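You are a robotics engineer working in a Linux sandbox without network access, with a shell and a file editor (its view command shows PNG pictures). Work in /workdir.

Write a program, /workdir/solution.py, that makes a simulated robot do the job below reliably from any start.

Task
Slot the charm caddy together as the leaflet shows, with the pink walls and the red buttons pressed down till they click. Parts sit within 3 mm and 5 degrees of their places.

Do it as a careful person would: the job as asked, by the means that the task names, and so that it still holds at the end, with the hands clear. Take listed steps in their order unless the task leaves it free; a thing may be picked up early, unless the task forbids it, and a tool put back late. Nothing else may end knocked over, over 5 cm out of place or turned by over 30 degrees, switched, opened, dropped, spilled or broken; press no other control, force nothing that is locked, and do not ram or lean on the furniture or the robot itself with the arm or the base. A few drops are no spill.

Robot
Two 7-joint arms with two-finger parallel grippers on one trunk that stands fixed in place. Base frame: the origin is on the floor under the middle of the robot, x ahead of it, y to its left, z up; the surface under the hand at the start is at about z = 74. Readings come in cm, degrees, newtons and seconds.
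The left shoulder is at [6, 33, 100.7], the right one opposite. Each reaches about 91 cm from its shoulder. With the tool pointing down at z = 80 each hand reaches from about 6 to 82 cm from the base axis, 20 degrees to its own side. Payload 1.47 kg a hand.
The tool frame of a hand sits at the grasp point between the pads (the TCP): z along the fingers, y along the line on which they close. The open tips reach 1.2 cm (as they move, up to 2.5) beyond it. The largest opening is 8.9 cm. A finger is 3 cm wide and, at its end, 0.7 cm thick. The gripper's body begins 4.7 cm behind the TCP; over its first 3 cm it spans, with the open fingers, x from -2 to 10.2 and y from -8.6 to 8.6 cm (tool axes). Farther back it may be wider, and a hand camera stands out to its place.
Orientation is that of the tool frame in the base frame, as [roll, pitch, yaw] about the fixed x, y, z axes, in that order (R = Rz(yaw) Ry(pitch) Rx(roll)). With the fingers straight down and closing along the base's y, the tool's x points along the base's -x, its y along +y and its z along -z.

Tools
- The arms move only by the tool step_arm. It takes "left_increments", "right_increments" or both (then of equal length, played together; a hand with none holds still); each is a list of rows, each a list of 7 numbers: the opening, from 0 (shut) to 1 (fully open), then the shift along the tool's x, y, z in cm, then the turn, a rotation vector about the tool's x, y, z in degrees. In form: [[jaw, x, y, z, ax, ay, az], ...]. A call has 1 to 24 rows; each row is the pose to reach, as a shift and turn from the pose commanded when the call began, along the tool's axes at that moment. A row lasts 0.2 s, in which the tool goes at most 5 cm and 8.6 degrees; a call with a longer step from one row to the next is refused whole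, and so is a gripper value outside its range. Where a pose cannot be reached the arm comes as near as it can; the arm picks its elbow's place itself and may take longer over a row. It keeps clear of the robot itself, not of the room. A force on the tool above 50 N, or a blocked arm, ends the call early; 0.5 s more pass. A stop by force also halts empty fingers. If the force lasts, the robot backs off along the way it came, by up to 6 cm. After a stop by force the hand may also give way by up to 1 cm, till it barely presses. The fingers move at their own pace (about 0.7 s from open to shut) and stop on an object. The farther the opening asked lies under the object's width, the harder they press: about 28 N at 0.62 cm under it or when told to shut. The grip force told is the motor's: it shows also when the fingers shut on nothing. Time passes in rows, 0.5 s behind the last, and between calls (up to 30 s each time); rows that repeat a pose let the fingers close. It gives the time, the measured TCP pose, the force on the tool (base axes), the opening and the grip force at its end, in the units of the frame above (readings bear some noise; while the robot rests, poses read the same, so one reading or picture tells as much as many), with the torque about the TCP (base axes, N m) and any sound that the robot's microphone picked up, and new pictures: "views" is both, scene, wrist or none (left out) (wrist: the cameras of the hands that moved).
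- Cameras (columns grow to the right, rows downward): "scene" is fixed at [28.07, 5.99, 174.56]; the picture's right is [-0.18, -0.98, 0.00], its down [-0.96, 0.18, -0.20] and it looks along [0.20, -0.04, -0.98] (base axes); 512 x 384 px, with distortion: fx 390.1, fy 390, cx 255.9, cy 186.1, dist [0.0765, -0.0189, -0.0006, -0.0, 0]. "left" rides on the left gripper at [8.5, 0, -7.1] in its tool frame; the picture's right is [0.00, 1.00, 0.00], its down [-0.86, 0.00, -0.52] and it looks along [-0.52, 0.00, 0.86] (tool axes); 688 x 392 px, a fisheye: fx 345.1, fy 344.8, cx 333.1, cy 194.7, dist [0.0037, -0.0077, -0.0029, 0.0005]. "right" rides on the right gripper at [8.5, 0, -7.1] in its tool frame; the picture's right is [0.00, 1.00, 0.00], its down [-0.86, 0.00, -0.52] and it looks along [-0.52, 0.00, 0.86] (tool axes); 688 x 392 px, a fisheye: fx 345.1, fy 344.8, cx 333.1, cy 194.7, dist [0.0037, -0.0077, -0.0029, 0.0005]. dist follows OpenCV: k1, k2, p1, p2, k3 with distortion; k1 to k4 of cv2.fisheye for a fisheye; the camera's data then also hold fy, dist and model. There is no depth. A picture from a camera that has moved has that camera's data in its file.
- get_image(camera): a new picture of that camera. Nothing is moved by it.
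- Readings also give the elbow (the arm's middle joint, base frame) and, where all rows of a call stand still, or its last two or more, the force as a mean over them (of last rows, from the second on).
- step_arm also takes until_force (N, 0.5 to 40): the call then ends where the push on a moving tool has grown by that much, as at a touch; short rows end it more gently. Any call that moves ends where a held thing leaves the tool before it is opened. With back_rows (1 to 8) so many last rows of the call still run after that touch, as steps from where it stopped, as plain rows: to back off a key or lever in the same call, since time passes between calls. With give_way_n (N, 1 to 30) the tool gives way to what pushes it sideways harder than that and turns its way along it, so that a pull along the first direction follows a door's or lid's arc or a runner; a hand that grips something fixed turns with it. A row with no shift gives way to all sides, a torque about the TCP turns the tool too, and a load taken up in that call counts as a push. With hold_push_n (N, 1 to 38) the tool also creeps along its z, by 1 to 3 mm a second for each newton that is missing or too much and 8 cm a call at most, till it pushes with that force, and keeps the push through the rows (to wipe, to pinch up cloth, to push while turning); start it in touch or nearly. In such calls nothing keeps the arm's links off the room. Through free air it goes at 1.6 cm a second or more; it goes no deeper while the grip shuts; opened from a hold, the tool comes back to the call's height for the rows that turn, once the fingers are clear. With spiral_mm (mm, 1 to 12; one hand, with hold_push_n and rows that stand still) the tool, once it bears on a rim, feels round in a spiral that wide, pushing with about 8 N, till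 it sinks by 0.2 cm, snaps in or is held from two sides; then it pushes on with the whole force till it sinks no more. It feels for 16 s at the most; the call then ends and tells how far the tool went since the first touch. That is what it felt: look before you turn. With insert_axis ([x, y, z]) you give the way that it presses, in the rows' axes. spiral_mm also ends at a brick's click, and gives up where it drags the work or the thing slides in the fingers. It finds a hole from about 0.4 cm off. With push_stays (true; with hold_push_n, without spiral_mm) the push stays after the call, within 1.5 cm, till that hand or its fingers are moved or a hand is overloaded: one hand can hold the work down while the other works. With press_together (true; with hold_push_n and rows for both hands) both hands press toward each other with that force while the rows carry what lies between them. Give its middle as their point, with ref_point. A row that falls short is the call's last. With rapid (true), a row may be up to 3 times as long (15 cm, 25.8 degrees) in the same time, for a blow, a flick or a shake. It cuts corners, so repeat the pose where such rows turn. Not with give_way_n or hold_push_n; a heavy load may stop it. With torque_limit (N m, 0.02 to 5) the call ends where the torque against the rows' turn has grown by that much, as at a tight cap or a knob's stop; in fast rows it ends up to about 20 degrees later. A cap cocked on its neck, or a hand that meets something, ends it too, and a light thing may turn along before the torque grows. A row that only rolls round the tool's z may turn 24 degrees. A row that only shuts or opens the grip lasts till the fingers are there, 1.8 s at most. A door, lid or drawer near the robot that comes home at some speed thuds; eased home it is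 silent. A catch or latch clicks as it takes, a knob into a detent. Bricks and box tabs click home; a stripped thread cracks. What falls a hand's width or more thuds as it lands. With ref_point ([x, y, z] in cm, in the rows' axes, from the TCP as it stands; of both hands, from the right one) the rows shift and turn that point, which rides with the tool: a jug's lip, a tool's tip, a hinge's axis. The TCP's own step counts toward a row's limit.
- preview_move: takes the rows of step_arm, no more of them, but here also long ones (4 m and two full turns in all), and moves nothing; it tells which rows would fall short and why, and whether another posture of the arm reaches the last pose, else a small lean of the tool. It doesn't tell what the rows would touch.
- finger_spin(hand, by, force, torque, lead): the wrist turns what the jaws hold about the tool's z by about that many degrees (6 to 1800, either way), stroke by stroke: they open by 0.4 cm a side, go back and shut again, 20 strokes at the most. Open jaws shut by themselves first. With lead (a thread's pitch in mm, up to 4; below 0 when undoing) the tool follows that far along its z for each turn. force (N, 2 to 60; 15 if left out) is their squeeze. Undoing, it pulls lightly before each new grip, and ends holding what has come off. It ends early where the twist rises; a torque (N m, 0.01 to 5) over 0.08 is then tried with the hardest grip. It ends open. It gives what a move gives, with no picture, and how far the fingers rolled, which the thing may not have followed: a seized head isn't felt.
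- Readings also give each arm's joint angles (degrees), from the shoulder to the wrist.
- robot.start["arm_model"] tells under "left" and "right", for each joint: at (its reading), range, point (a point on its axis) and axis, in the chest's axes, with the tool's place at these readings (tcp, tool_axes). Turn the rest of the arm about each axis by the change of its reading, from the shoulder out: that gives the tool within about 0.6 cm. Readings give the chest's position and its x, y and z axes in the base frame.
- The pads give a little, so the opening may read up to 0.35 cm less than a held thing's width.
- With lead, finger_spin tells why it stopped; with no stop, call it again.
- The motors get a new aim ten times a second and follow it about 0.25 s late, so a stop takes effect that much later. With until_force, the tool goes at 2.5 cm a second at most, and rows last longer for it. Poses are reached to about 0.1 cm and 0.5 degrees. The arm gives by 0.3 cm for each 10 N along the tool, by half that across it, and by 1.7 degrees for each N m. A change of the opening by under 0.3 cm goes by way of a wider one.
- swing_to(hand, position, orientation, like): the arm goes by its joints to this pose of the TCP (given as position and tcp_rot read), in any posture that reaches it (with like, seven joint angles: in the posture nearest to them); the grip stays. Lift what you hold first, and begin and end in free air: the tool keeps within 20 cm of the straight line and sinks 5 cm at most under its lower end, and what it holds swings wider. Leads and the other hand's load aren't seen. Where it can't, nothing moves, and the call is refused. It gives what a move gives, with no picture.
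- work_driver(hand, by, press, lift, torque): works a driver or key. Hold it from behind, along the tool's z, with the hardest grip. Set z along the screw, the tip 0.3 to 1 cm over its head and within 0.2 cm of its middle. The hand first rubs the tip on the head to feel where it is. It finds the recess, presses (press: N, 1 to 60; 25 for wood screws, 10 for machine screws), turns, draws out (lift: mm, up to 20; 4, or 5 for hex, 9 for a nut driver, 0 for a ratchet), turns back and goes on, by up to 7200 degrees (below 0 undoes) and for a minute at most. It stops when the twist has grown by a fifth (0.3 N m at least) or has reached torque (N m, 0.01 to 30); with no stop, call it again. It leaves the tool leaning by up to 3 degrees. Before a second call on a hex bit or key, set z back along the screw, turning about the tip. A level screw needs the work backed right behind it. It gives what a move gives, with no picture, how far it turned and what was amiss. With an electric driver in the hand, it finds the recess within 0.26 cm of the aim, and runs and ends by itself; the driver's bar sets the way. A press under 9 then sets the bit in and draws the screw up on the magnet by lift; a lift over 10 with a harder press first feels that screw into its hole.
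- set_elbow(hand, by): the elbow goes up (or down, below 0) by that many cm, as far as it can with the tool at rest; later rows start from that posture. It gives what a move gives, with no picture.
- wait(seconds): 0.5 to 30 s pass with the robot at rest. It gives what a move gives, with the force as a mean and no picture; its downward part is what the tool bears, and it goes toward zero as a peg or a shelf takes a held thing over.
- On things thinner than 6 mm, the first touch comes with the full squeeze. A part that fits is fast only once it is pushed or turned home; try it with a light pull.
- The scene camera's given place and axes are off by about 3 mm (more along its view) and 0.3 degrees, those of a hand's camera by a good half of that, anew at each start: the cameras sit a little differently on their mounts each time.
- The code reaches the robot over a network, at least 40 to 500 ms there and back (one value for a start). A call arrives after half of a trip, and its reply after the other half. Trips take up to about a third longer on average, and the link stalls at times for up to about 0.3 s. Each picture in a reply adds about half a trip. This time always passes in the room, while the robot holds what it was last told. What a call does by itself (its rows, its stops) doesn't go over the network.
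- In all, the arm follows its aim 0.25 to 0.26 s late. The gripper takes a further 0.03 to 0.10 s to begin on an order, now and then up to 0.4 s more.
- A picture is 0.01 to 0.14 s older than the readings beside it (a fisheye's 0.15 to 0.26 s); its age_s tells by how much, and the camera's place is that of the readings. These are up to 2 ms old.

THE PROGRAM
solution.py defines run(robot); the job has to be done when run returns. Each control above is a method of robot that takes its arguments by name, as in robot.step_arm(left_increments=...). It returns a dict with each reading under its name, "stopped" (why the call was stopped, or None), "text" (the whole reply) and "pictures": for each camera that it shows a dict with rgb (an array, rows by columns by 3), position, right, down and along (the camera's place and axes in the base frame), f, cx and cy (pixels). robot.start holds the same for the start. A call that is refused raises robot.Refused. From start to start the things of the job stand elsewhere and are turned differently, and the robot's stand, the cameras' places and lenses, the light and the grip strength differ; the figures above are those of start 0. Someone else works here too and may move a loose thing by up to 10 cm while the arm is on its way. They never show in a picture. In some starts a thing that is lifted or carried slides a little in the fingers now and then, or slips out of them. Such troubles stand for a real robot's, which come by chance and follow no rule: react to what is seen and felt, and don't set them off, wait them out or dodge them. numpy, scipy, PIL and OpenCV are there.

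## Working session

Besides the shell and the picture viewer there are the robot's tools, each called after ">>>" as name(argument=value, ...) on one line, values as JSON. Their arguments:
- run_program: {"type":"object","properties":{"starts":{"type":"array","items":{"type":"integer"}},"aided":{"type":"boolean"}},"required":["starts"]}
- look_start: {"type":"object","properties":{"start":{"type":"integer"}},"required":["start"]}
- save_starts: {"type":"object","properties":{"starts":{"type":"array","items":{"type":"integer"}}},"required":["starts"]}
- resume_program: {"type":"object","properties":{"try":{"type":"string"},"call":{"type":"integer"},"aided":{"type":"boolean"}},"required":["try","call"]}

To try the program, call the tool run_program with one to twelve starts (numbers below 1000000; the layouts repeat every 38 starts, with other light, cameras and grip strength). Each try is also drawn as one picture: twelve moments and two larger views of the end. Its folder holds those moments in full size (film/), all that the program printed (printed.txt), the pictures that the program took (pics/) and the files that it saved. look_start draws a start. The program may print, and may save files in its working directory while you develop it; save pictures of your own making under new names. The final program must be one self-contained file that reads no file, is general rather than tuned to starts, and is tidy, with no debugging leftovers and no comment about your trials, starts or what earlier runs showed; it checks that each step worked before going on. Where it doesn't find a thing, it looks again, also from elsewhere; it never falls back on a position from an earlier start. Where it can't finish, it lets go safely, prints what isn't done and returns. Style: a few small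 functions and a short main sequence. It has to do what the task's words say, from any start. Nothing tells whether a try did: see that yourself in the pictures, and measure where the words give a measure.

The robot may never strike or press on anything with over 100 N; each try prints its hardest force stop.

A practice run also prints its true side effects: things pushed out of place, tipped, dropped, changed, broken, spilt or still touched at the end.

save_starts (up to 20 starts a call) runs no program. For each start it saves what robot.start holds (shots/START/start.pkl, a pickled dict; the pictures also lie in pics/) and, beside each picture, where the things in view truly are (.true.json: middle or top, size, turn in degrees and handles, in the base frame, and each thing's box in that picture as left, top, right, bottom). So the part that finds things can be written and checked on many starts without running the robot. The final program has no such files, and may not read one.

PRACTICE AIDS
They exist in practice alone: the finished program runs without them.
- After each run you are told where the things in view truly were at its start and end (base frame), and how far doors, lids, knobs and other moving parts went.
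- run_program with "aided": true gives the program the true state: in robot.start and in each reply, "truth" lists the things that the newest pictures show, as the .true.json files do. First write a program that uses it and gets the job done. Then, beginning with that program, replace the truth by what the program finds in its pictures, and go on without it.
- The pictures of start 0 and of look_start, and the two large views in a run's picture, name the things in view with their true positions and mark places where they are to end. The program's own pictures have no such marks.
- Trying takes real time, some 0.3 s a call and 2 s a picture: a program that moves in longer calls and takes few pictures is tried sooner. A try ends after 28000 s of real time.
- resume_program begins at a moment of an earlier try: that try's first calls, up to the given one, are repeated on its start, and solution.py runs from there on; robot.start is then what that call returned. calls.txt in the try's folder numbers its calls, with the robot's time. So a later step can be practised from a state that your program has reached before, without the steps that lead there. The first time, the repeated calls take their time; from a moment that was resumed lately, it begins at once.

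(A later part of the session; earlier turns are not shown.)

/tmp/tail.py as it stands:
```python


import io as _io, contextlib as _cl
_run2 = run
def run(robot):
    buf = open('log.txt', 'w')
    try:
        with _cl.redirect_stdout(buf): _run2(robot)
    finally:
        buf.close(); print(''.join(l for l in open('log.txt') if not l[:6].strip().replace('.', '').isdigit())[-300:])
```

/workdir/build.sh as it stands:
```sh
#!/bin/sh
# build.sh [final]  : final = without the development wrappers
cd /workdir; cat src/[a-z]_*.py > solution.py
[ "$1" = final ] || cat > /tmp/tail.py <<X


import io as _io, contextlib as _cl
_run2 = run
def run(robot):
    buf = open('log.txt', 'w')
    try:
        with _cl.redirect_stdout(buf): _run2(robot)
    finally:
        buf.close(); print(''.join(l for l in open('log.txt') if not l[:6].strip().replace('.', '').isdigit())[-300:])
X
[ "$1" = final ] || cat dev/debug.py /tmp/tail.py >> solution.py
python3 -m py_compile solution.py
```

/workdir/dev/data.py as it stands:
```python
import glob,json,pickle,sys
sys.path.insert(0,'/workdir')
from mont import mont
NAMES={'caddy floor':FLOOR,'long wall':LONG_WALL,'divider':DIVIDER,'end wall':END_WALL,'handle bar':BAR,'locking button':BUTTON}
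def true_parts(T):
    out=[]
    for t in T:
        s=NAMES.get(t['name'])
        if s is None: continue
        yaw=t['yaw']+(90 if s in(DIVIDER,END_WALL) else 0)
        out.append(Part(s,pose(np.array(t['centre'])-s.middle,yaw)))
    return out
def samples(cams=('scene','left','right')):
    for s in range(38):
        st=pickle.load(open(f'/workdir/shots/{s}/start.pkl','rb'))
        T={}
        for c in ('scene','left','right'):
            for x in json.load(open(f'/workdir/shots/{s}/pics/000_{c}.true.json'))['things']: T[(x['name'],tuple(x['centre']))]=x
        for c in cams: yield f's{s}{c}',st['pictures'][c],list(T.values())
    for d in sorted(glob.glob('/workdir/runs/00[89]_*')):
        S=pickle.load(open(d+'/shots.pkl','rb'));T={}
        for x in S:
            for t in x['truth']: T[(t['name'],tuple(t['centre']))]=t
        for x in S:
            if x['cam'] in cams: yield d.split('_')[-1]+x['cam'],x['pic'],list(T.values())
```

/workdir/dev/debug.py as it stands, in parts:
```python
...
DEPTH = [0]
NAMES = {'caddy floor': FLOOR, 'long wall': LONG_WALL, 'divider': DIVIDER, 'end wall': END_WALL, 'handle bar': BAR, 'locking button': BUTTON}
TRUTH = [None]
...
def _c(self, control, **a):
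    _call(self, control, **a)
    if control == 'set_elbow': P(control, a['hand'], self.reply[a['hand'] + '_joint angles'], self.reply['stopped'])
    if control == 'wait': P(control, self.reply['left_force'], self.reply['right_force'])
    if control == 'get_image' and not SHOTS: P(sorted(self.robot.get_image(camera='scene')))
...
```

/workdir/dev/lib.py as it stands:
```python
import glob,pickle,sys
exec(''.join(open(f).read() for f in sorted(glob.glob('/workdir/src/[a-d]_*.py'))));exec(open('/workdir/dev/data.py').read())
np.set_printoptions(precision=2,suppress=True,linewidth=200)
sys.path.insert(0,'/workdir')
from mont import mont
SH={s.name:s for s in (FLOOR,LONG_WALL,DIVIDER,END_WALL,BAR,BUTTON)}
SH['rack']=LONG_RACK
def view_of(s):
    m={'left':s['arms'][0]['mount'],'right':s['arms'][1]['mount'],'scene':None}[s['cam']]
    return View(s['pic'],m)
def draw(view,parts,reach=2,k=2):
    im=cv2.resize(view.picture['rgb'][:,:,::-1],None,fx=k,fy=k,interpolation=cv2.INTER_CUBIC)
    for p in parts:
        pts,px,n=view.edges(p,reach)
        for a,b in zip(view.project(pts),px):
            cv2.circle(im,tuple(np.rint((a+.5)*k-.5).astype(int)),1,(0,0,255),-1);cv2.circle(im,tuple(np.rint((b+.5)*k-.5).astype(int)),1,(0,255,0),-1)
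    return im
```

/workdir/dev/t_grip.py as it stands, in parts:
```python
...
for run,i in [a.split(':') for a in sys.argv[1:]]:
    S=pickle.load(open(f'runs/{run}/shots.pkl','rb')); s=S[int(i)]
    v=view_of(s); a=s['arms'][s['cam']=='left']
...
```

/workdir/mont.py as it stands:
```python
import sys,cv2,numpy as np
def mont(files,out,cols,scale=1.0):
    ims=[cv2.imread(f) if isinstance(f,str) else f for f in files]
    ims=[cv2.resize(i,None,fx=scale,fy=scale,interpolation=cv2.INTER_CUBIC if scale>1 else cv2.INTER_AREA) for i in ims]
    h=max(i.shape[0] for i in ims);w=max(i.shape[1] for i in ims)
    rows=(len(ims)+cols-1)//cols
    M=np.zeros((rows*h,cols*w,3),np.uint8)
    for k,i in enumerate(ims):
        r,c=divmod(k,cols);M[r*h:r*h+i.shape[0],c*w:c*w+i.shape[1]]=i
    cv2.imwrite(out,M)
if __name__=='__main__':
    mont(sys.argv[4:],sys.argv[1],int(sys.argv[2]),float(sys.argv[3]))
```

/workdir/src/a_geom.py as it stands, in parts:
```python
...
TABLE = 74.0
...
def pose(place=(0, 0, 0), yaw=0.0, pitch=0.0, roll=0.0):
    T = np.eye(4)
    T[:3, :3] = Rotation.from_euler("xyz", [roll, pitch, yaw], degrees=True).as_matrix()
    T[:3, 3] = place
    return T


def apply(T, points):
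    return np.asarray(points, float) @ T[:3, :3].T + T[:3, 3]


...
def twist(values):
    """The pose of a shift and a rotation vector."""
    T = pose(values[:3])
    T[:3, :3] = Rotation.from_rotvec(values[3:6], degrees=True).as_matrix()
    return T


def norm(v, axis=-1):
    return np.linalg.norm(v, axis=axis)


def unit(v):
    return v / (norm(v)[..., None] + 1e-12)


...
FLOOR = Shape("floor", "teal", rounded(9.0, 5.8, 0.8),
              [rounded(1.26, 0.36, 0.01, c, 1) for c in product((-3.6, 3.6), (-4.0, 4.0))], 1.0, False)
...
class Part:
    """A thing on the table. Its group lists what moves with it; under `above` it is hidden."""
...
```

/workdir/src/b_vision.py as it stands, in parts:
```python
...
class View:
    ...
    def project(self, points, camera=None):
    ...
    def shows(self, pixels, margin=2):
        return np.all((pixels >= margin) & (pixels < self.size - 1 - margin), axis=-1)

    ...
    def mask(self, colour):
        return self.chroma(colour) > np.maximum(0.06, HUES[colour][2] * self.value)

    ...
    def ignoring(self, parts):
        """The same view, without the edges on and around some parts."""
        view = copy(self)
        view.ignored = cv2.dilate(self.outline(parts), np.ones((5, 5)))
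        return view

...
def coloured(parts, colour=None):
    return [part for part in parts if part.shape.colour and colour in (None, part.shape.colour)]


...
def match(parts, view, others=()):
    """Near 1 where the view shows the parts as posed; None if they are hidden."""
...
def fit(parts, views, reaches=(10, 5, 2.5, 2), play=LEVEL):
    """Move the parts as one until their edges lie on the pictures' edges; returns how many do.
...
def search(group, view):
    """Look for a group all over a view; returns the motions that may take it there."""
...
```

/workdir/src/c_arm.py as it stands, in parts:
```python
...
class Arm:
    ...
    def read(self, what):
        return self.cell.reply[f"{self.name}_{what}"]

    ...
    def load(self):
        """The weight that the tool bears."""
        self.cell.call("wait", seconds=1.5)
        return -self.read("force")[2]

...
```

View /workdir/v/a.png

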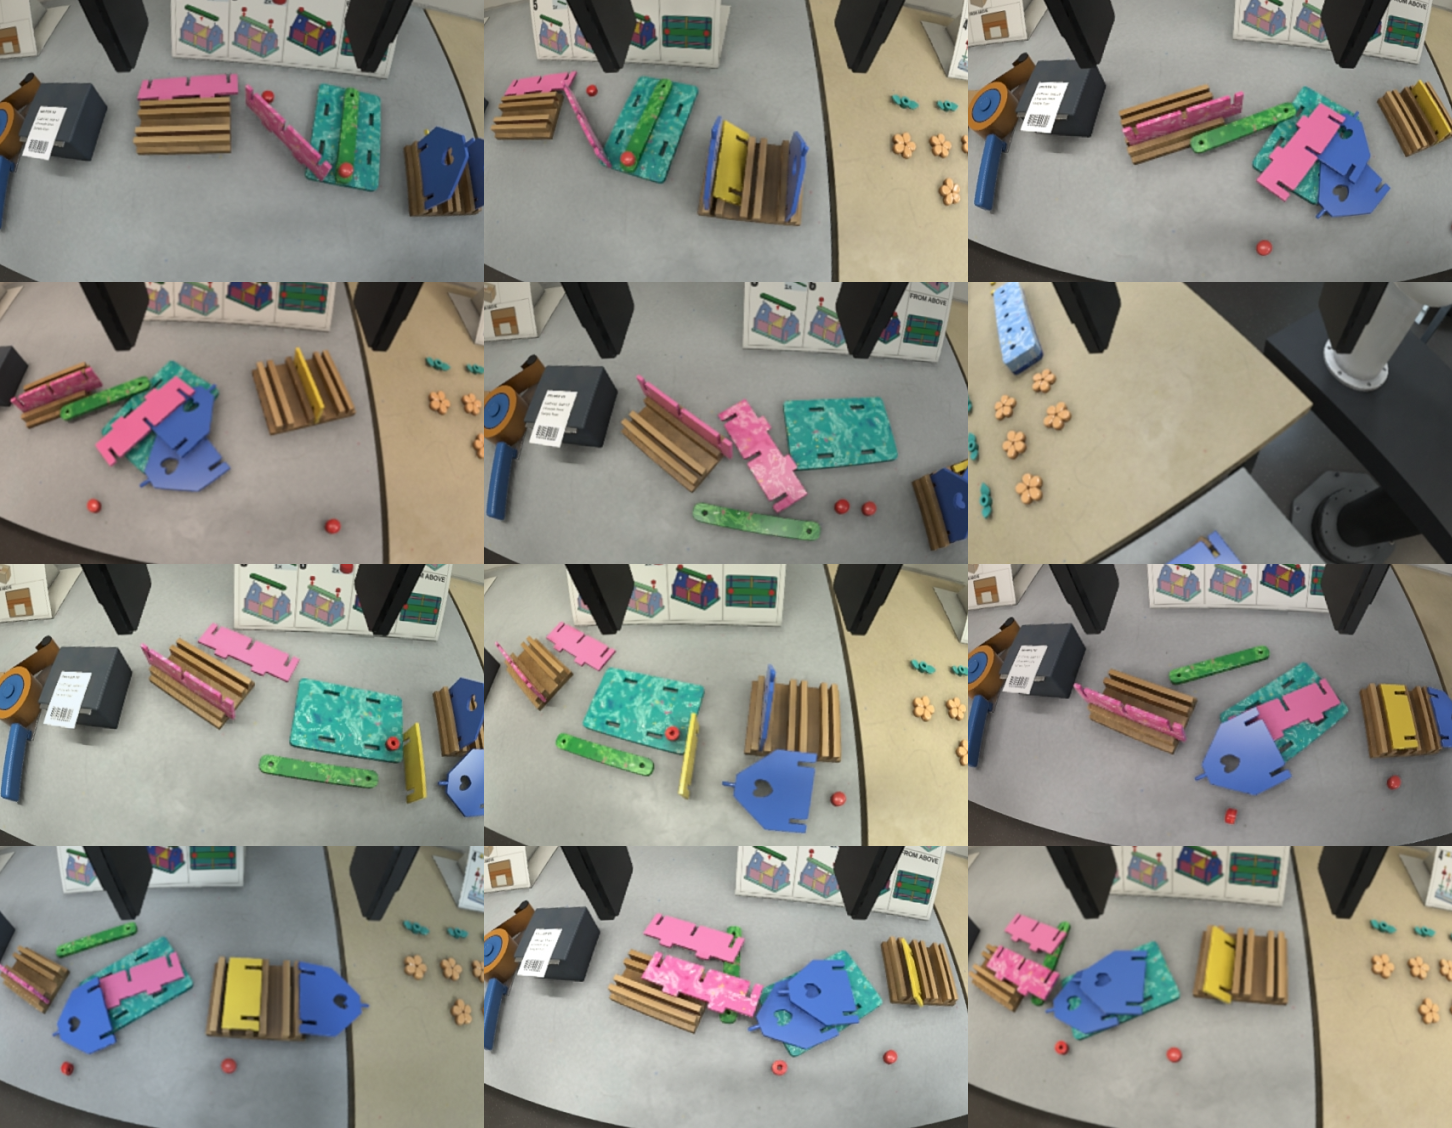

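```bash
cd /workdir && sed -i 's/return -self.read("force")\[2\]/return -self.read("mean force")[2]/' src/c_arm.py && sed -i "s/P(control, self.reply\['left_force'\], self.reply\['right_force'\])/P(control, self.reply.get('left_mean force'), self.reply.get('right_mean force'))/" dev/debug.py && grep -A22 "wait clock" runs/012_start2/log.txt | grep -E "force" | head; tail -22 runs/013_start3/log.txt | sed 's/  */ /g' | cut -c1-150; ./build.sh
cat > dev/sum.sh <<'E'
#!/bin/sh
for r in "$@"; do echo "== $r: $(grep -E '< insert' $r/log.txt | awk '{printf "%.2f ", $NF}') snaps $(grep -c ' snap' $r/log.txt)"; grep -E "DROPPED|SLID|Not finished|NONE|> refind|put_back|< press|grip False|take_aim False|Trouble|e[1-9][0-9.]*/.*SHORT" $r/log.txt | sed 's/J \[[^]]*\]//; s/  */ /g; s/ERR\[floor.*//' | cut -c1-150; done
E
chmod +x dev/sum.sh
```

```text
left_force: [0.4, -0.2, 0.3]
left_mean force: [0.02, -0.03, 0.09]
left_grip_force: 0.0
 313.9     . r 3 [57.01  7.83 95.02] y-123 e0.04/0.3 F [-0.1, 0.8, -1.2] g0.60 J [ 29  40  16  64 -11  77 -13] {'until_force': 4}    held ERR[end wall [-0.24 -0.03 -0.11] -0.3 tilt0]
 317.8     . r 4 [56.97  7.81 91.33] y-123 e0.06/0.4 F [0.6, 0.4, 0.5] g0.60 J [ 28  41  16  69 -11  71 -13] {'until_force': 4}    held ERR[end wall [-0.25  0.02 -0.1 ] -0.3 tilt1]
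 191.5 pic 18 left 
 197.4 . l 24 [ 52.07 13.84 105.25] y85 e0.30/0.3 F [0.6, -0.3, 0.7] g8.85 J [ 27 4 -5 98 0 78 -73] 
 200.6 . l 13 [ 49.97 18.05 107.93] y3 e0.09/0.2 F [0.1, 0.3, -0.6] g8.85 J [ 24 -3 -5 102 0 81 -158] 
 200.6 pic 19 left 
 204.1 . l 13 [ 32.02 42.04 103.12] y54 e0.13/0.1 F [0.5, 0.5, -0.7] g8.85 J [ 7 -44 -19 141 -13 82 -131] 
 207.1 . r 24 [ 38.81 -30.34 104.79] y-127 e15.66/94.1 F [-1.2, 0.3, 0.4] g8.88 J [ -62 50 114 109 135 -95 -175] SHORT 
 207.9 . r 20 [ 38.88 -30.22 104.79] y-127 e21.59/130.3 F [0.2, -0.3, -0.1] g8.88 J [ -62 50 114 109 135 -95 -176] SHORT 
 208.8 set_elbow right [-61.9, 50.3, 113.7, 108.7, 135.1, -94.7, -175.6] None
 208.8 pic 20 right 
 211.1 . r 7 [ 31.85 -41.94 103.07] y-150 e0.18/0.0 F [0.2, 0.6, 0.2] g8.88 J [ -93 56 124 124 136 -95 -166] 
 212.1 set_elbow right [-98.9, 48.4, 122.4, 122.3, 140.8, -89.1, -173.9] None
 212.1 pic 21 scene 
 216.0 . l 15 [ 61.86 17.95 107.92] y7 e0.17/0.5 F [-0.6, -0.3, 0.6] g8.85 J [ 23 23 -12 69 4 89 -160] 
 216.0 pic 22 left 
 219.9 . l 15 [ 32.26 42.18 102.89] y54 e0.33/0.3 F [0.0, -0.1, 0.0] g8.85 J [ 7 -43 -19 141 -13 81 -131] 
 221.2 . r 22 [ 34.67 -38.88 103.45] y-136 e38.60/134.6 F [-0.4, 0.3, 0.1] g8.88 J [ -83 55 121 120 135 -95 -175] SHORT 
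 222.1 set_elbow right [-83.1, 55.1, 121.3, 119.7, 134.7, -94.8, -175.1] None
 222.1 pic 23 right 
 223.7 . r 4 [ 32.05 -41.93 102.95] y-144 e0.10/0.4 F [-0.3, 0.3, 0.6] g8.88 J [ -92 57 124 123 136 -95 -173] 
 224.7 set_elbow right [-93.8, 54.8, 123.1, 123.0, 137.1, -93.2, -174.7] None
 224.7 pic 24 scene 
cpu 25 s, pictures 25
```

```bash
cd /workdir && grep -E "\. r |set_elbow right|choose|DROPPED" runs/013_start3/log.txt | sed 's/  */ /g; s/F \[[^]]*\]//; s/held ERR.*//' | cut -c1-130 | tail -32 | head -26; python3 - <<'E'
import pickle
st=pickle.load(open('/workdir/shots/3/start.pkl','rb'))
for a in('left','right'): print(a,st['arm_model'][a]['range'])
E
```

```text
 102.8 . r 4 [ 47.19 -13.45 88.7 ] y-168 e0.01/0.1  g2.59 J [ 9 32 24 89 166 -62 -155] {'until_force': 4} 
 105.2 . r 8 [ 47.12 -13.44 85.25] y-168 e0.09/0.1  g2.59 J [ 3 37 35 92 157 -59 -148] {'until_force': 4} 
 106.5 . r 2 [ 47.12 -13.45 85.25] y-168 e0.01/0.0  g0.61 J [ 3 37 34 92 157 -59 -148] 
 108.4 DROPPED [ 47.12 -13.47 88.21] None thud
 109.6 . r 2 [ 47.11 -13.47 88.21] y-168 e0.01/0.0  g2.60 J [ -2 36 42 90 154 -64 -146] 
 111.6 . r 7 [ 47.1 -13.53 94.28] y-168 e0.09/0.0  g2.60 J [ -3 34 45 85 156 -72 -148] 
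 111.6 choose right lean 0 at [ 49.22 -23.45 85.2 ] y-166.9 goal [60.32 8.89 85. ] y-174.3
 113.7 . r 6 [ 49.07 -23.51 91.13] y-167 e0.23/0.3  g2.60 J [ -24 36 55 93 149 -68 -155] 
 116.0 . r 4 [ 49.47 -23.09 88.72] y-167 e0.12/0.1  g2.60 J [ -22 38 54 94 147 -65 -153] {'until_force': 4} 
 118.4 . r 8 [ 49.49 -23.21 85.25] y-168 e0.10/0.4  g2.60 J [ -21 40 52 96 144 -61 -150] {'until_force': 4} 
 119.8 . r 2 [ 49.49 -23.21 85.27] y-168 e0.02/0.0  g0.58 J [ -21 40 52 96 144 -61 -150] 
 121.6 . r 6 [ 49.5 -23.22 88.27] y-168 e0.01/0.0  g0.58 J [ -22 39 54 94 146 -65 -152] 
 123.5 . r 6 [ 49.43 -23.28 93.55] y-168 e0.10/0.0  g0.58 J [ -24 36 57 89 148 -72 -154] 
 125.1 DROPPED [ 52.35 -15.15 93.93] None thud
 126.3 . r 2 [ 52.36 -15.16 93.91] y-169 e0.02/0.1  g2.63 J [ -6 47 54 70 143 -80 -146] 
 128.3 . r 7 [ 52.31 -15.25 99.91] y-169 e0.10/0.1  g2.63 J [ -3 47 56 60 143 -90 -148] 
 128.3 choose left lean 0 at [41.89 23.27 76.62] y107.5 goal [61.03 1.72 88.02] y95.7
 132.0 . r 14 [ 31.76 -41.68 103.05] y151 e0.40/0.3  g2.63 J [-117 30 123 120 154 -79 -135] 
 148.6 DROPPED [53.61 10.11 91.78] None thud
 151.8 choose left lean 0 at [48.85 2.77 76.63] y-160.0 goal [60.32 8.89 89.03] y-154.3
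 167.4 DROPPED [49.4 2.99 86.29] None thud
 170.8 choose left lean 0 at [45.14 -5.45 76.63] y-100.0 goal [60.32 8.89 89.03] y-94.3
 188.3 DROPPED [56.65 5.2 92.53] None thud
 207.1 . r 24 [ 38.81 -30.34 104.79] y-127 e15.66/94.1  g8.88 J [ -62 50 114 109 135 -95 -175] SHORT 
 207.9 . r 20 [ 38.88 -30.22 104.79] y-127 e21.59/130.3  g8.88 J [ -62 50 114 109 135 -95 -176] SHORT 
 208.8 set_elbow right [-61.9, 50.3, 113.7, 108.7, 135.1, -94.7, -175.6] None
left [[-175.0, 175.0], [-116.0, 118.0], [-175.0, 175.0], [-3.0, 181.0], [-175.0, 175.0], [-95.0, 178.0], [-175.0, 175.0]]
right [[-175.0, 175.0], [-116.0, 118.0], [-175.0, 175.0], [-3.0, 181.0], [-175.0, 175.0], [-95.0, 178.0], [-175.0, 175.0]]
```

```bash
cd /workdir && grep -E "\. r |set_elbow right|choose|DROPPED" runs/013_start3/log.txt | sed 's/  */ /g; s/F \[[^]]*\]//; s/held ERR.*//' | cut -c1-130 | awk '$1<103' | tail -16; echo; grep -h -E "^ *[0-9.]+ +\. [lr] " runs/012*/log.txt | python3 -c "
import sys,re,numpy as np
J={'l':[],'r':[]}
for l in sys.stdin:
    J[l.split()[2]].append([int(x) for x in re.search(r'J \[([^]]*)\]',l).group(1).split()])
for k in J: print(k,np.min(J[k],0),np.percentile(J[k],3,axis=0),np.percentile(J[k],97,axis=0),np.max(J[k],0))
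"
```

```text
 48.8 DROPPED [60.4 26.08 83.57] None None
 52.0 choose left lean 0 at [56.28 29.12 80.6 ] y55.8 goal [57.05 1.33 79.5 ] y95.7
 66.2 DROPPED [57. 4.04 88.95] None None
 69.4 choose right lean 41 at [ 46.23 -19.01 80.39] y-166.9 goal [59.14 1.53 80.19] y-174.3
 80.0 . r 23 [ 46.02 -18.8 91.53] y-167 e0.33/0.2  g2.06 J [ 1 -17 35 160 63 -7 -40] 
 84.4 . r 6 [ 46.51 -19.11 83.9 ] y-167 e0.19/0.4  g2.06 J [ 35 3 -9 165 16 -30 -4] {'until_force': 4} 
 86.9 . r 8 [ 46.59 -18.81 80.56] y-167 e0.22/0.2  g2.06 J [ 33 14 -8 164 10 -38 2] {'until_force': 4} 
 88.1 . r 2 [ 46.59 -18.81 80.56] y-167 e0.00/0.0  g0.62 J [ 33 14 -8 164 10 -38 2] 
 89.8 . r 6 [ 46.55 -18.8 83.5 ] y-167 e0.07/0.0  g0.62 J [ 35 5 -8 165 16 -31 -3] 
 92.6 . r 10 [ 46.47 -18.77 94.14] y-167 e0.09/0.1  g0.62 J [ 38 -11 -2 142 124 -18 -108] 
 94.0 DROPPED [ 49.38 -14.29 94.02] None thud
 95.2 . r 2 [ 49.38 -14.3 94.02] y-168 e0.01/0.0  g2.05 J [ 38 -2 3 133 121 -22 -100] 
 97.2 . r 7 [ 49.34 -14.31 100.11] y-168 e0.10/0.0  g2.05 J [ 39 -5 -3 121 145 -29 -130] 
 97.2 choose right lean 0 at [ 46.94 -13.71 85.2 ] y-166.9 goal [60.32 8.89 85. ] y-174.3
 100.3 . r 11 [ 47.02 -13.64 91.34] y-167 e0.11/0.4  g2.59 J [ 14 30 17 87 170 -65 -160] 
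 102.8 . r 4 [ 47.19 -13.45 88.7 ] y-168 e0.01/0.1  g2.59 J [ 9 32 24 89 166 -62 -155] {'until_force': 4} 

l [ -52  -62  -64   45  -50    0 -158] [ -24.    -43.    -34.     54.97  -29.     22.   -123.  ] [ 46.  58.  41. 142.  32.  82. 154.] [ 87  61  86 160  47  96 168]
r [ -51  -59  -39   45  -85   -1 -158] [ -22.  -44.  -22.   57.  -43.   11. -135.] [ 42.  52.  41. 144.  29.  84. 131.] [ 61  56  56 158  51  94 145]
```

```bash
cd /workdir && cat > dev/t_j6.py <<'E'
exec(open('/workdir/dev/lib.py').read())
import re
st=pickle.load(open('/workdir/shots/3/start.pkl','rb'))
M=st['arm_model']['right']
for k in M: print(k,np.round(np.array(M[k],float),1).tolist())
def fk(side,J):
    M=st['arm_model'][side];T=np.eye(4)
    for p,a,q0,q in zip(M['point'],M['axis'],M['at'],J):
        T=T@pose(p)@twist(np.r_[0,0,0,np.array(a)*(q-q0)])@pose(-np.array(p))
    E=pose(M['tcp']);E[:3,:3]=np.array(M['tool_axes']).T
    return pose(st['chest position'])@T@E
rows=[]
for f in glob.glob('runs/01[0-3]*/log.txt'):
    for l in open(f):
        m=re.match(r'\s*[\d.]+\s+\. ([lr]) .*J \[([^]]*)\]',l)
        if m:
            J=np.array(m.group(2).split(),float); side={'l':'left','r':'right'}[m.group(1)]
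            if abs(J[4])>90: continue
            T=fk(side,J); sh=np.array(st['chest position'])+st['arm_model'][side]['point'][0]
            w=T[:3,3]-24.7*T[:3,2]-sh; d=norm(w[:2]); out=np.degrees(np.arctan2(T[:2,2]@unit(w[:2]),-T[2,2]))
            rows.append((d,w[2],out,J[5],J[4],J[3]))
R=np.array(rows);A=np.c_[np.ones(len(R)),R[:,:3]]
k=R[:,3]<45
for kk in (k,R[:,3]<999):
    c=np.linalg.lstsq(A[kk],R[kk,3],rcond=None)[0];print(c,np.std(A[kk]@c-R[kk,3]),kk.sum())
print(R[np.argsort(R[:,3])[:40:3]])
E
python3 dev/t_j6.py
```

```text
at [53.7, -9.5, -24.6, 118.9, -4.2, 69.8, -149.1]
range [[-175.0, 175.0], [-116.0, 118.0], [-175.0, 175.0], [-3.0, 181.0], [-175.0, 175.0], [-95.0, 178.0], [-175.0, 175.0]]
point [[6.0, -33.0, 0.0], [6.0, -33.0, 0.0], [3.1, -36.9, 28.9], [7.7, -34.4, 29.7], [37.8, -17.0, 25.1], [37.8, -17.0, 25.1], [44.4, -13.1, 15.4]]
axis [[0.0, 0.0, 1.0], [-0.8, 0.6, 0.0], [-0.1, -0.1, 1.0], [-0.5, 0.9, 0.1], [0.8, 0.5, -0.3], [-0.5, 0.9, 0.0], [0.0, 0.0, -1.0]]
slides [0.0, 0.0, 0.0, 0.0, 0.0, 0.0, 0.0]
tcp [44.4, -13.1, 0.4]
tool_axes [[-1.0, 0.0, 0.0], [0.0, 1.0, 0.0], [0.0, 0.0, -1.0]]
[-3.09  0.72  1.66 -1.03] 3.630948754211915 691
[ 9.67  0.53  1.82 -1.16] 6.404452618766321 2694
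[[ 26.87  -1.8   40.06 -38.    10.   164.  ]
 [ 26.93   2.18  41.45 -30.    16.   165.  ]
 [ 37.23  -1.54  38.47 -23.    -6.   145.  ]
 [ 36.63  -1.94  35.04 -19.     4.   147.  ]
 [ 37.64   1.31  38.34 -18.    -6.   145.  ]
 [ 37.05   1.75  35.44 -13.     6.   147.  ]
 [ 36.98   9.48  37.44  -3.    -3.   146.  ]
 [ 40.28  12.39  41.32  -1.    29.   136.  ]
 [ 45.12   9.7   40.94   0.    48.   124.  ]
 [ 32.03   6.14  26.76   1.   -22.   157.  ]
 [ 37.11   9.67  34.17   2.     8.   146.  ]
 [ 45.8    2.1   37.91   4.   -85.   117.  ]
 [ 49.87   2.06  27.16   5.    -3.   120.  ]
 [ 37.07  11.96  35.14   5.     7.   145.  ]]
```

```bash
cd /workdir && cat > dev/t_btn.py <<'E'
exec(open('/workdir/dev/lib.py').read())
ims=[]
for run in ('013_start4','013_start5','013_start9','012_start9'):
    S=pickle.load(open(f'runs/{run}/shots.pkl','rb'));c=[]
    for s in S:
        if s['cam']=='scene':continue
        v=view_of(s)
        for t in s['truth']:
            if t['name']=='locking button' and (t['tilt']>20 or run[:3]=='012') and t['centre'][2]<77:
                p=v.project(np.array(t['centre'])); d=norm(v.camera[:3,3]-t['centre'])
                if v.shows(p,25): c.append((d,p,s,t))
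    for d,p,s,t in sorted(c,key=lambda x:x[0])[:5]:
        r=int(345/d*2.2);x,y=np.rint(p).astype(int)
        im=cv2.copyMakeBorder(s['pic']['rgb'][:,:,::-1],99,99,99,99,0)[y+99-r:y+99+r,x+99-r:x+99+r]
        im=cv2.resize(im,(200,200),interpolation=cv2.INTER_CUBIC);cv2.putText(im,'%d t%d'%(d,t['tilt']),(3,14),0,.5,(255,255,255));ims.append(im)
    print(t if not c else c[0][3])
mont(ims,'v/a.png',5,1)
E
python3 dev/t_btn.py
```

```text
{'name': 'locking button', 'centre': [55.4, -3.0, 75.7], 'size': [2.1, 2.1, 1.4], 'yaw': 104.0, 'tilt': 180, 'foot_top_z': [75.0, 76.4]}
{'name': 'locking button', 'centre': [44.8, 16.4, 75.0], 'size': [2.1, 2.1, 1.4], 'yaw': 169.0, 'tilt': 90, 'foot_top_z': [73.7, 76.3]}
{'name': 'locking button', 'centre': [49.3, 11.8, 74.7], 'size': [2.1, 2.1, 1.4], 'yaw': 90.0, 'tilt': 180, 'foot_top_z': [74.0, 75.4]}
{'name': 'locking button', 'centre': [46.1, 5.1, 74.7], 'size': [2.1, 2.1, 1.4], 'yaw': 29.0, 'tilt': 0, 'foot_top_z': [74.0, 75.4]}
```

View /workdir/v/a.png

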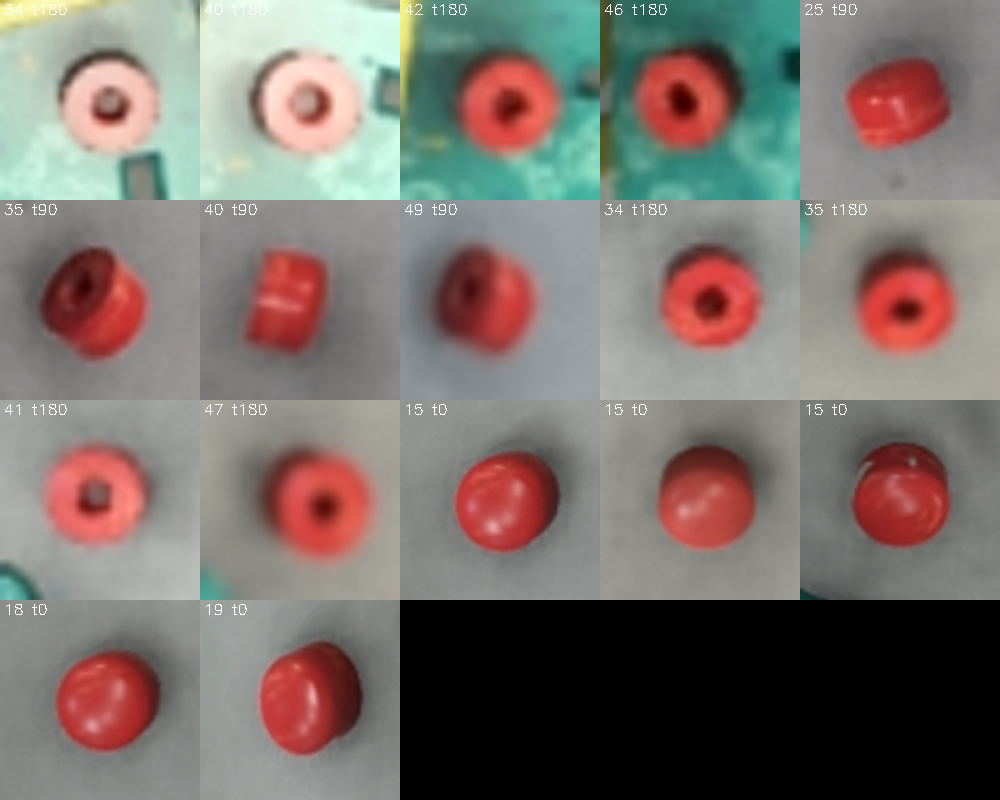

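```bash
cd /workdir && cat > src/b_wfallen.txt <<'E'


FREE = (3, 3, 3, 30, 30, 30)


def likely_poses(shape, views, near, rng):
    """Poses near a place in which a part would fill its colour's patches, from a random search."""
    images = [np.where(view.ignored, 0.4, view.mask(shape.colour)) for view in views]

    def seen(points):
        return sum(ndimage.map_coordinates(image, np.moveaxis(view.project(points), -1, 0)[::-1], order=0, cval=0.4)
                   for view, image in zip(views, images))

    grid = np.mgrid[-24:24:0.8, -24:24:0.8, 0.4:15:0.8].reshape(3, -1).T + [*near[:2], TABLE]
    votes = seen(grid)
    places = rng.choice(grid[votes >= votes.max() - 0.7], 12000)
    angles = np.stack([rng.choice([0, 0, 45, 90, 90, 90, 135], 12000), np.zeros(12000), rng.uniform(0, 360, 12000)], 1)
    turns = Rotation.from_euler("xyz", angles, degrees=True)
    rim = rng.permutation(len(shape.points))[:70]
    outline = (shape.points[rim] - shape.middle) * (shape.half == 0)
    for spread in (1.0, 0.8, 0.6, 0.4, 0.25, 0.15):
        probes = outline + np.multiply.outer([-1, 1], shape.faces_a[rim]) * min(0.35 + spread, shape.height / 2.5)
        values = seen(np.einsum("nij,skj->nski", turns.as_matrix(), probes) + places[:, None, None]).mean(2)
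        best = np.argsort(values[:, 1] - values[:, 0])[:round(60 * spread)]
        found = [pose(place) @ twist([0, 0, 0, *turn]) @ pose(-shape.middle)
                 for place, turn in zip(places[best], turns[best].as_rotvec(degrees=True))]
        best = np.repeat(best, 3000 // len(best))
        steps = rng.normal(size=(len(best), 6)) * rng.uniform(0, spread, (len(best), 1))
        places, turns = places[best] + 1.5 * steps[:, :3], Rotation.from_rotvec(0.25 * steps[:, 3:]) * turns[best]
    return found


def find_fallen(part, views, others, near):
    """Put a part that may lie anyhow where the views show it; False if they don't."""
    views = [view.ignoring(coloured(others, part.shape.colour)) for view in views]
    best, best_merit, rng = None, 0.5, np.random.default_rng(0)
    for T in [T for _ in range(2) for T in likely_poses(part.shape, views, near, rng)[::4]]:
        trial = Part(part.shape, T)
        fit([trial], views, (6, 3, 2), FREE)
        merits = [merit for merit in (match([trial], view, others) for view in views) if merit is not None]
        if sum(merits) / (len(merits) + 0.3) > best_merit:
            best, best_merit = trial.T, sum(merits) / (len(merits) + 0.3)
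    if best is not None:
        part.T, part.above = best, 0.0
    return best is not None
E
cat src/b_wfallen.txt >> src/b_vision.py; rm src/b_wfallen.txt
cat > dev/t_fallen.py <<'E'
exec(open('/workdir/dev/lib.py').read())
import time
ims=[]
for run in sys.argv[1:]:
    S=pickle.load(open(run+'/shots.pkl','rb'));T={}
    for s in S[-6:]:
        for t in s['truth']: T[(t['name'],tuple(np.round(t['centre'])))]=t
    views=[view_of(s) for s in S[-6:-3]]
    others=[Part(FLOOR,S[-1]['parts'][0][1])]
    TT=[t for t in T.values() if t['name'] in NAMES and t['name']!='caddy floor']
    for t in sorted(TT,key=lambda t:-t['centre'][2]):
        p=Part(NAMES[t['name']],np.eye(4));t0=time.time()
        ok=find_fallen(p,views,others,np.array(t['centre'])+[4,-4,0])
        c=apply(p.T,p.shape.middle); u=min([u for u in TT if u['name']==t['name']],key=lambda u:norm(c-u['centre']))
        print(run[9:],t['name'],ok,c-u['centre'],'tilt %.0f/%d'%(np.degrees(np.arccos(p.T[2,2])),u['tilt']),'%.1fs'%(time.time()-t0),[None if m is None else round(m,2) for m in [match([p],v,others) for v in views]])
        if ok: others.append(p)
    ims.append(cv2.rotate(draw(views[0],others[1:],2,2),cv2.ROTATE_180)[130:700,200:1300])
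mont(ims,'v/a.png',2,0.7)
E
python3 dev/t_fallen.py runs/013*
```

```text
start0 end wall True [ 0.21 -0.06 -0.5 ] tilt 6/5 12.2s [np.float64(0.82), np.float64(0.82), np.float64(0.72)]
start0 end wall True [ 0.2  -0.29 -0.77] tilt 1/0 13.0s [np.float64(0.83), np.float64(0.7), np.float64(0.75)]
start0 divider False [-57.   11.2 -74.7] tilt 0/46 11.7s [None, None, np.float64(0.0)]
start0 long wall True [ 0.08  0.16 -0.12] tilt 106/102 12.3s [np.float64(0.96), np.float64(0.87), np.float64(0.95)]
start0 locking button False [-56.6  -4.2 -76. ] tilt 0/0 13.8s [None, None, np.float64(0.0)]
start0 handle bar True [ 0.16  0.07 -0.63] tilt 9/0 12.6s [np.float64(1.0), np.float64(1.0), np.float64(0.99)]
start0 long wall True [ 0.29  0.2  -0.65] tilt 0/1 13.1s [np.float64(0.98), np.float64(0.96), np.float64(0.91)]
start0 locking button False [-56.6  -4.2 -76. ] tilt 0/0 15.1s [None, None, np.float64(0.0)]
start2 long wall True [ 0.03 -0.01 -0.07] tilt 79/84 15.6s [np.float64(1.0), np.float64(0.99), np.float64(0.97)]
start2 divider True [ 0.14 -0.39  0.2 ] tilt 6/0 13.3s [np.float64(0.75), np.float64(0.86), np.float64(0.85)]
start2 long wall True [0.2  0.16 0.18] tilt 7/0 12.9s [np.float64(0.89), np.float64(0.82), np.float64(0.72)]
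start2 end wall True [ 0.   -0.22  0.  ] tilt 92/90 13.5s [np.float64(0.83), np.float64(0.89), np.float64(0.87)]
start2 handle bar True [ 0.13 -0.01 -0.09] tilt 160/6 9.8s [np.float64(0.98), np.float64(0.93), np.float64(0.79)]
start2 end wall True [-2.28 -2.09  4.57] tilt 41/91 8.4s [np.float64(0.56), np.float64(0.67), np.float64(0.81)]
start2 locking button True [-0.07 -0.36 -0.3 ] tilt 11/0 11.1s [np.float64(0.79), np.float64(0.98), np.float64(0.83)]
start2 locking button True [-0.01 -0.14 -0.34] tilt 4/0 12.9s [np.float64(0.97), np.float64(0.84), np.float64(0.82)]
start3 end wall True [-0.33  0.12  0.04] tilt 91/90 13.5s [np.float64(0.61), np.float64(0.86), np.float64(0.84)]
start3 long wall True [-0.44 -0.03  0.56] tilt 102/101 14.2s [np.float64(0.93), None, np.float64(0.87)]
start3 end wall True [-0.32  0.68  2.39] tilt 7/4 14.3s [np.float64(0.89), None, np.float64(0.84)]
start3 divider True [ 5.44 -0.64 -2.51] tilt 33/90 12.1s [np.float64(0.86), None, np.float64(0.34)]
start3 long wall True [-3.59 -1.6   7.63] tilt 18/0 12.2s [np.float64(0.63), None, np.float64(0.77)]
start3 locking button True [-0.5   0.15  0.64] tilt 18/0 11.1s [np.float64(0.95), None, np.float64(0.73)]
start3 locking button True [-0.48  0.24  0.59] tilt 20/0 11.9s [np.float64(0.94), None, np.float64(0.71)]
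start3 handle bar True [ 0.06  0.28 -1.43] tilt 23/0 12.0s [np.float64(0.91), None, np.float64(0.95)]
start4 end wall True [-0.32  0.04  0.39] tilt 89/90 9.9s [np.float64(0.96), np.float64(0.96), np.float64(0.95)]
start4 long wall True [-0.29 -0.16  0.18] tilt 93/90 10.0s [np.float64(0.98), np.float64(0.98), np.float64(0.96)]
start4 divider False [-52.   6. -74.] tilt 0/0 12.3s [None, None, np.float64(0.0)]
start4 end wall True [-0.3  -0.11  0.22] tilt 3/0 11.0s [np.float64(0.83), np.float64(0.86), np.float64(0.76)]
start4 locking button True [-0.39 -0.24  1.1 ] tilt 28/180 11.0s [np.float64(0.96), None, np.float64(1.0)]
start4 locking button True [-0.27  0.06  0.22] tilt 26/0 11.6s [np.float64(0.76), np.float64(0.84), np.float64(0.76)]
start4 handle bar True [-0.2  -0.11  0.08] tilt 9/0 10.6s [np.float64(0.96), np.float64(0.95), np.float64(0.83)]
start4 long wall True [-0.17 -0.05 -0.16] tilt 2/0 10.5s [np.float64(0.67), np.float64(0.72), np.float64(0.57)]
start5 long wall True [ 0.07 -0.12 -0.22] tilt 98/90 9.5s [np.float64(1.0), np.float64(1.0), np.float64(0.98)]
start5 divider True [-0.17 -0.14  0.3 ] tilt 88/90 11.5s [np.float64(0.95), np.float64(0.97), np.float64(0.81)]
start5 end wall True [-0.22 -0.01  0.26] tilt 107/105 9.8s [np.float64(0.98), np.float64(0.97), np.float64(0.86)]
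start5 end wall True [-0.02 -0.19 -0.2 ] tilt 101/100 10.4s [np.float64(0.99), np.float64(0.99), np.float64(0.78)]
start5 long wall True [ 0.38 -0.13 -0.15] tilt 4/0 8.9s [np.float64(0.9), np.float64(0.89), np.float64(0.64)]
start5 locking button True [ 0.18  0.01 -0.53] tilt 35/90 8.0s [np.float64(0.62), np.float64(0.88), np.float64(0.55)]
start5 locking button True [-0.04 -0.13 -0.13] tilt 10/0 6.5s [np.float64(0.84), np.float64(0.92), np.float64(0.56)]
start5 handle bar True [ 1.02  0.14 -1.44] tilt 140/0 6.9s [np.float64(0.93), np.float64(0.9), np.float64(0.98)]
start9 long wall True [-0.06 -0.02 -0.38] tilt 92/90 7.0s [np.float64(0.94), np.float64(0.92), np.float64(0.67)]
start9 divider True [-0.1   0.19  0.14] tilt 46/46 5.9s [np.float64(0.92), np.float64(0.94), np.float64(0.2)]
start9 end wall True [-0.32 -0.05  0.41] tilt 92/90 7.2s [np.float64(0.98), np.float64(0.93), np.float64(0.86)]
start9 end wall True [-0.34  0.06  0.42] tilt 84/85 7.5s [np.float64(0.99), np.float64(1.0), np.float64(0.99)]
start9 long wall True [ 0.1   0.16 -0.61] tilt 90/89 8.2s [np.float64(0.97), np.float64(0.88), np.float64(0.79)]
start9 locking button True [-0.22 -0.09  0.44] tilt 10/180 8.7s [np.float64(0.95), np.float64(0.81), np.float64(0.5)]
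start9 locking button True [-0.18  0.13  0.1 ] tilt 13/0 7.7s [np.float64(0.78), np.float64(0.97), np.float64(0.0)]
start9 handle bar True [-0.34 -0.01  0.37] tilt 10/0 7.4s [np.float64(0.78), np.float64(0.82), np.float64(0.36)]
```

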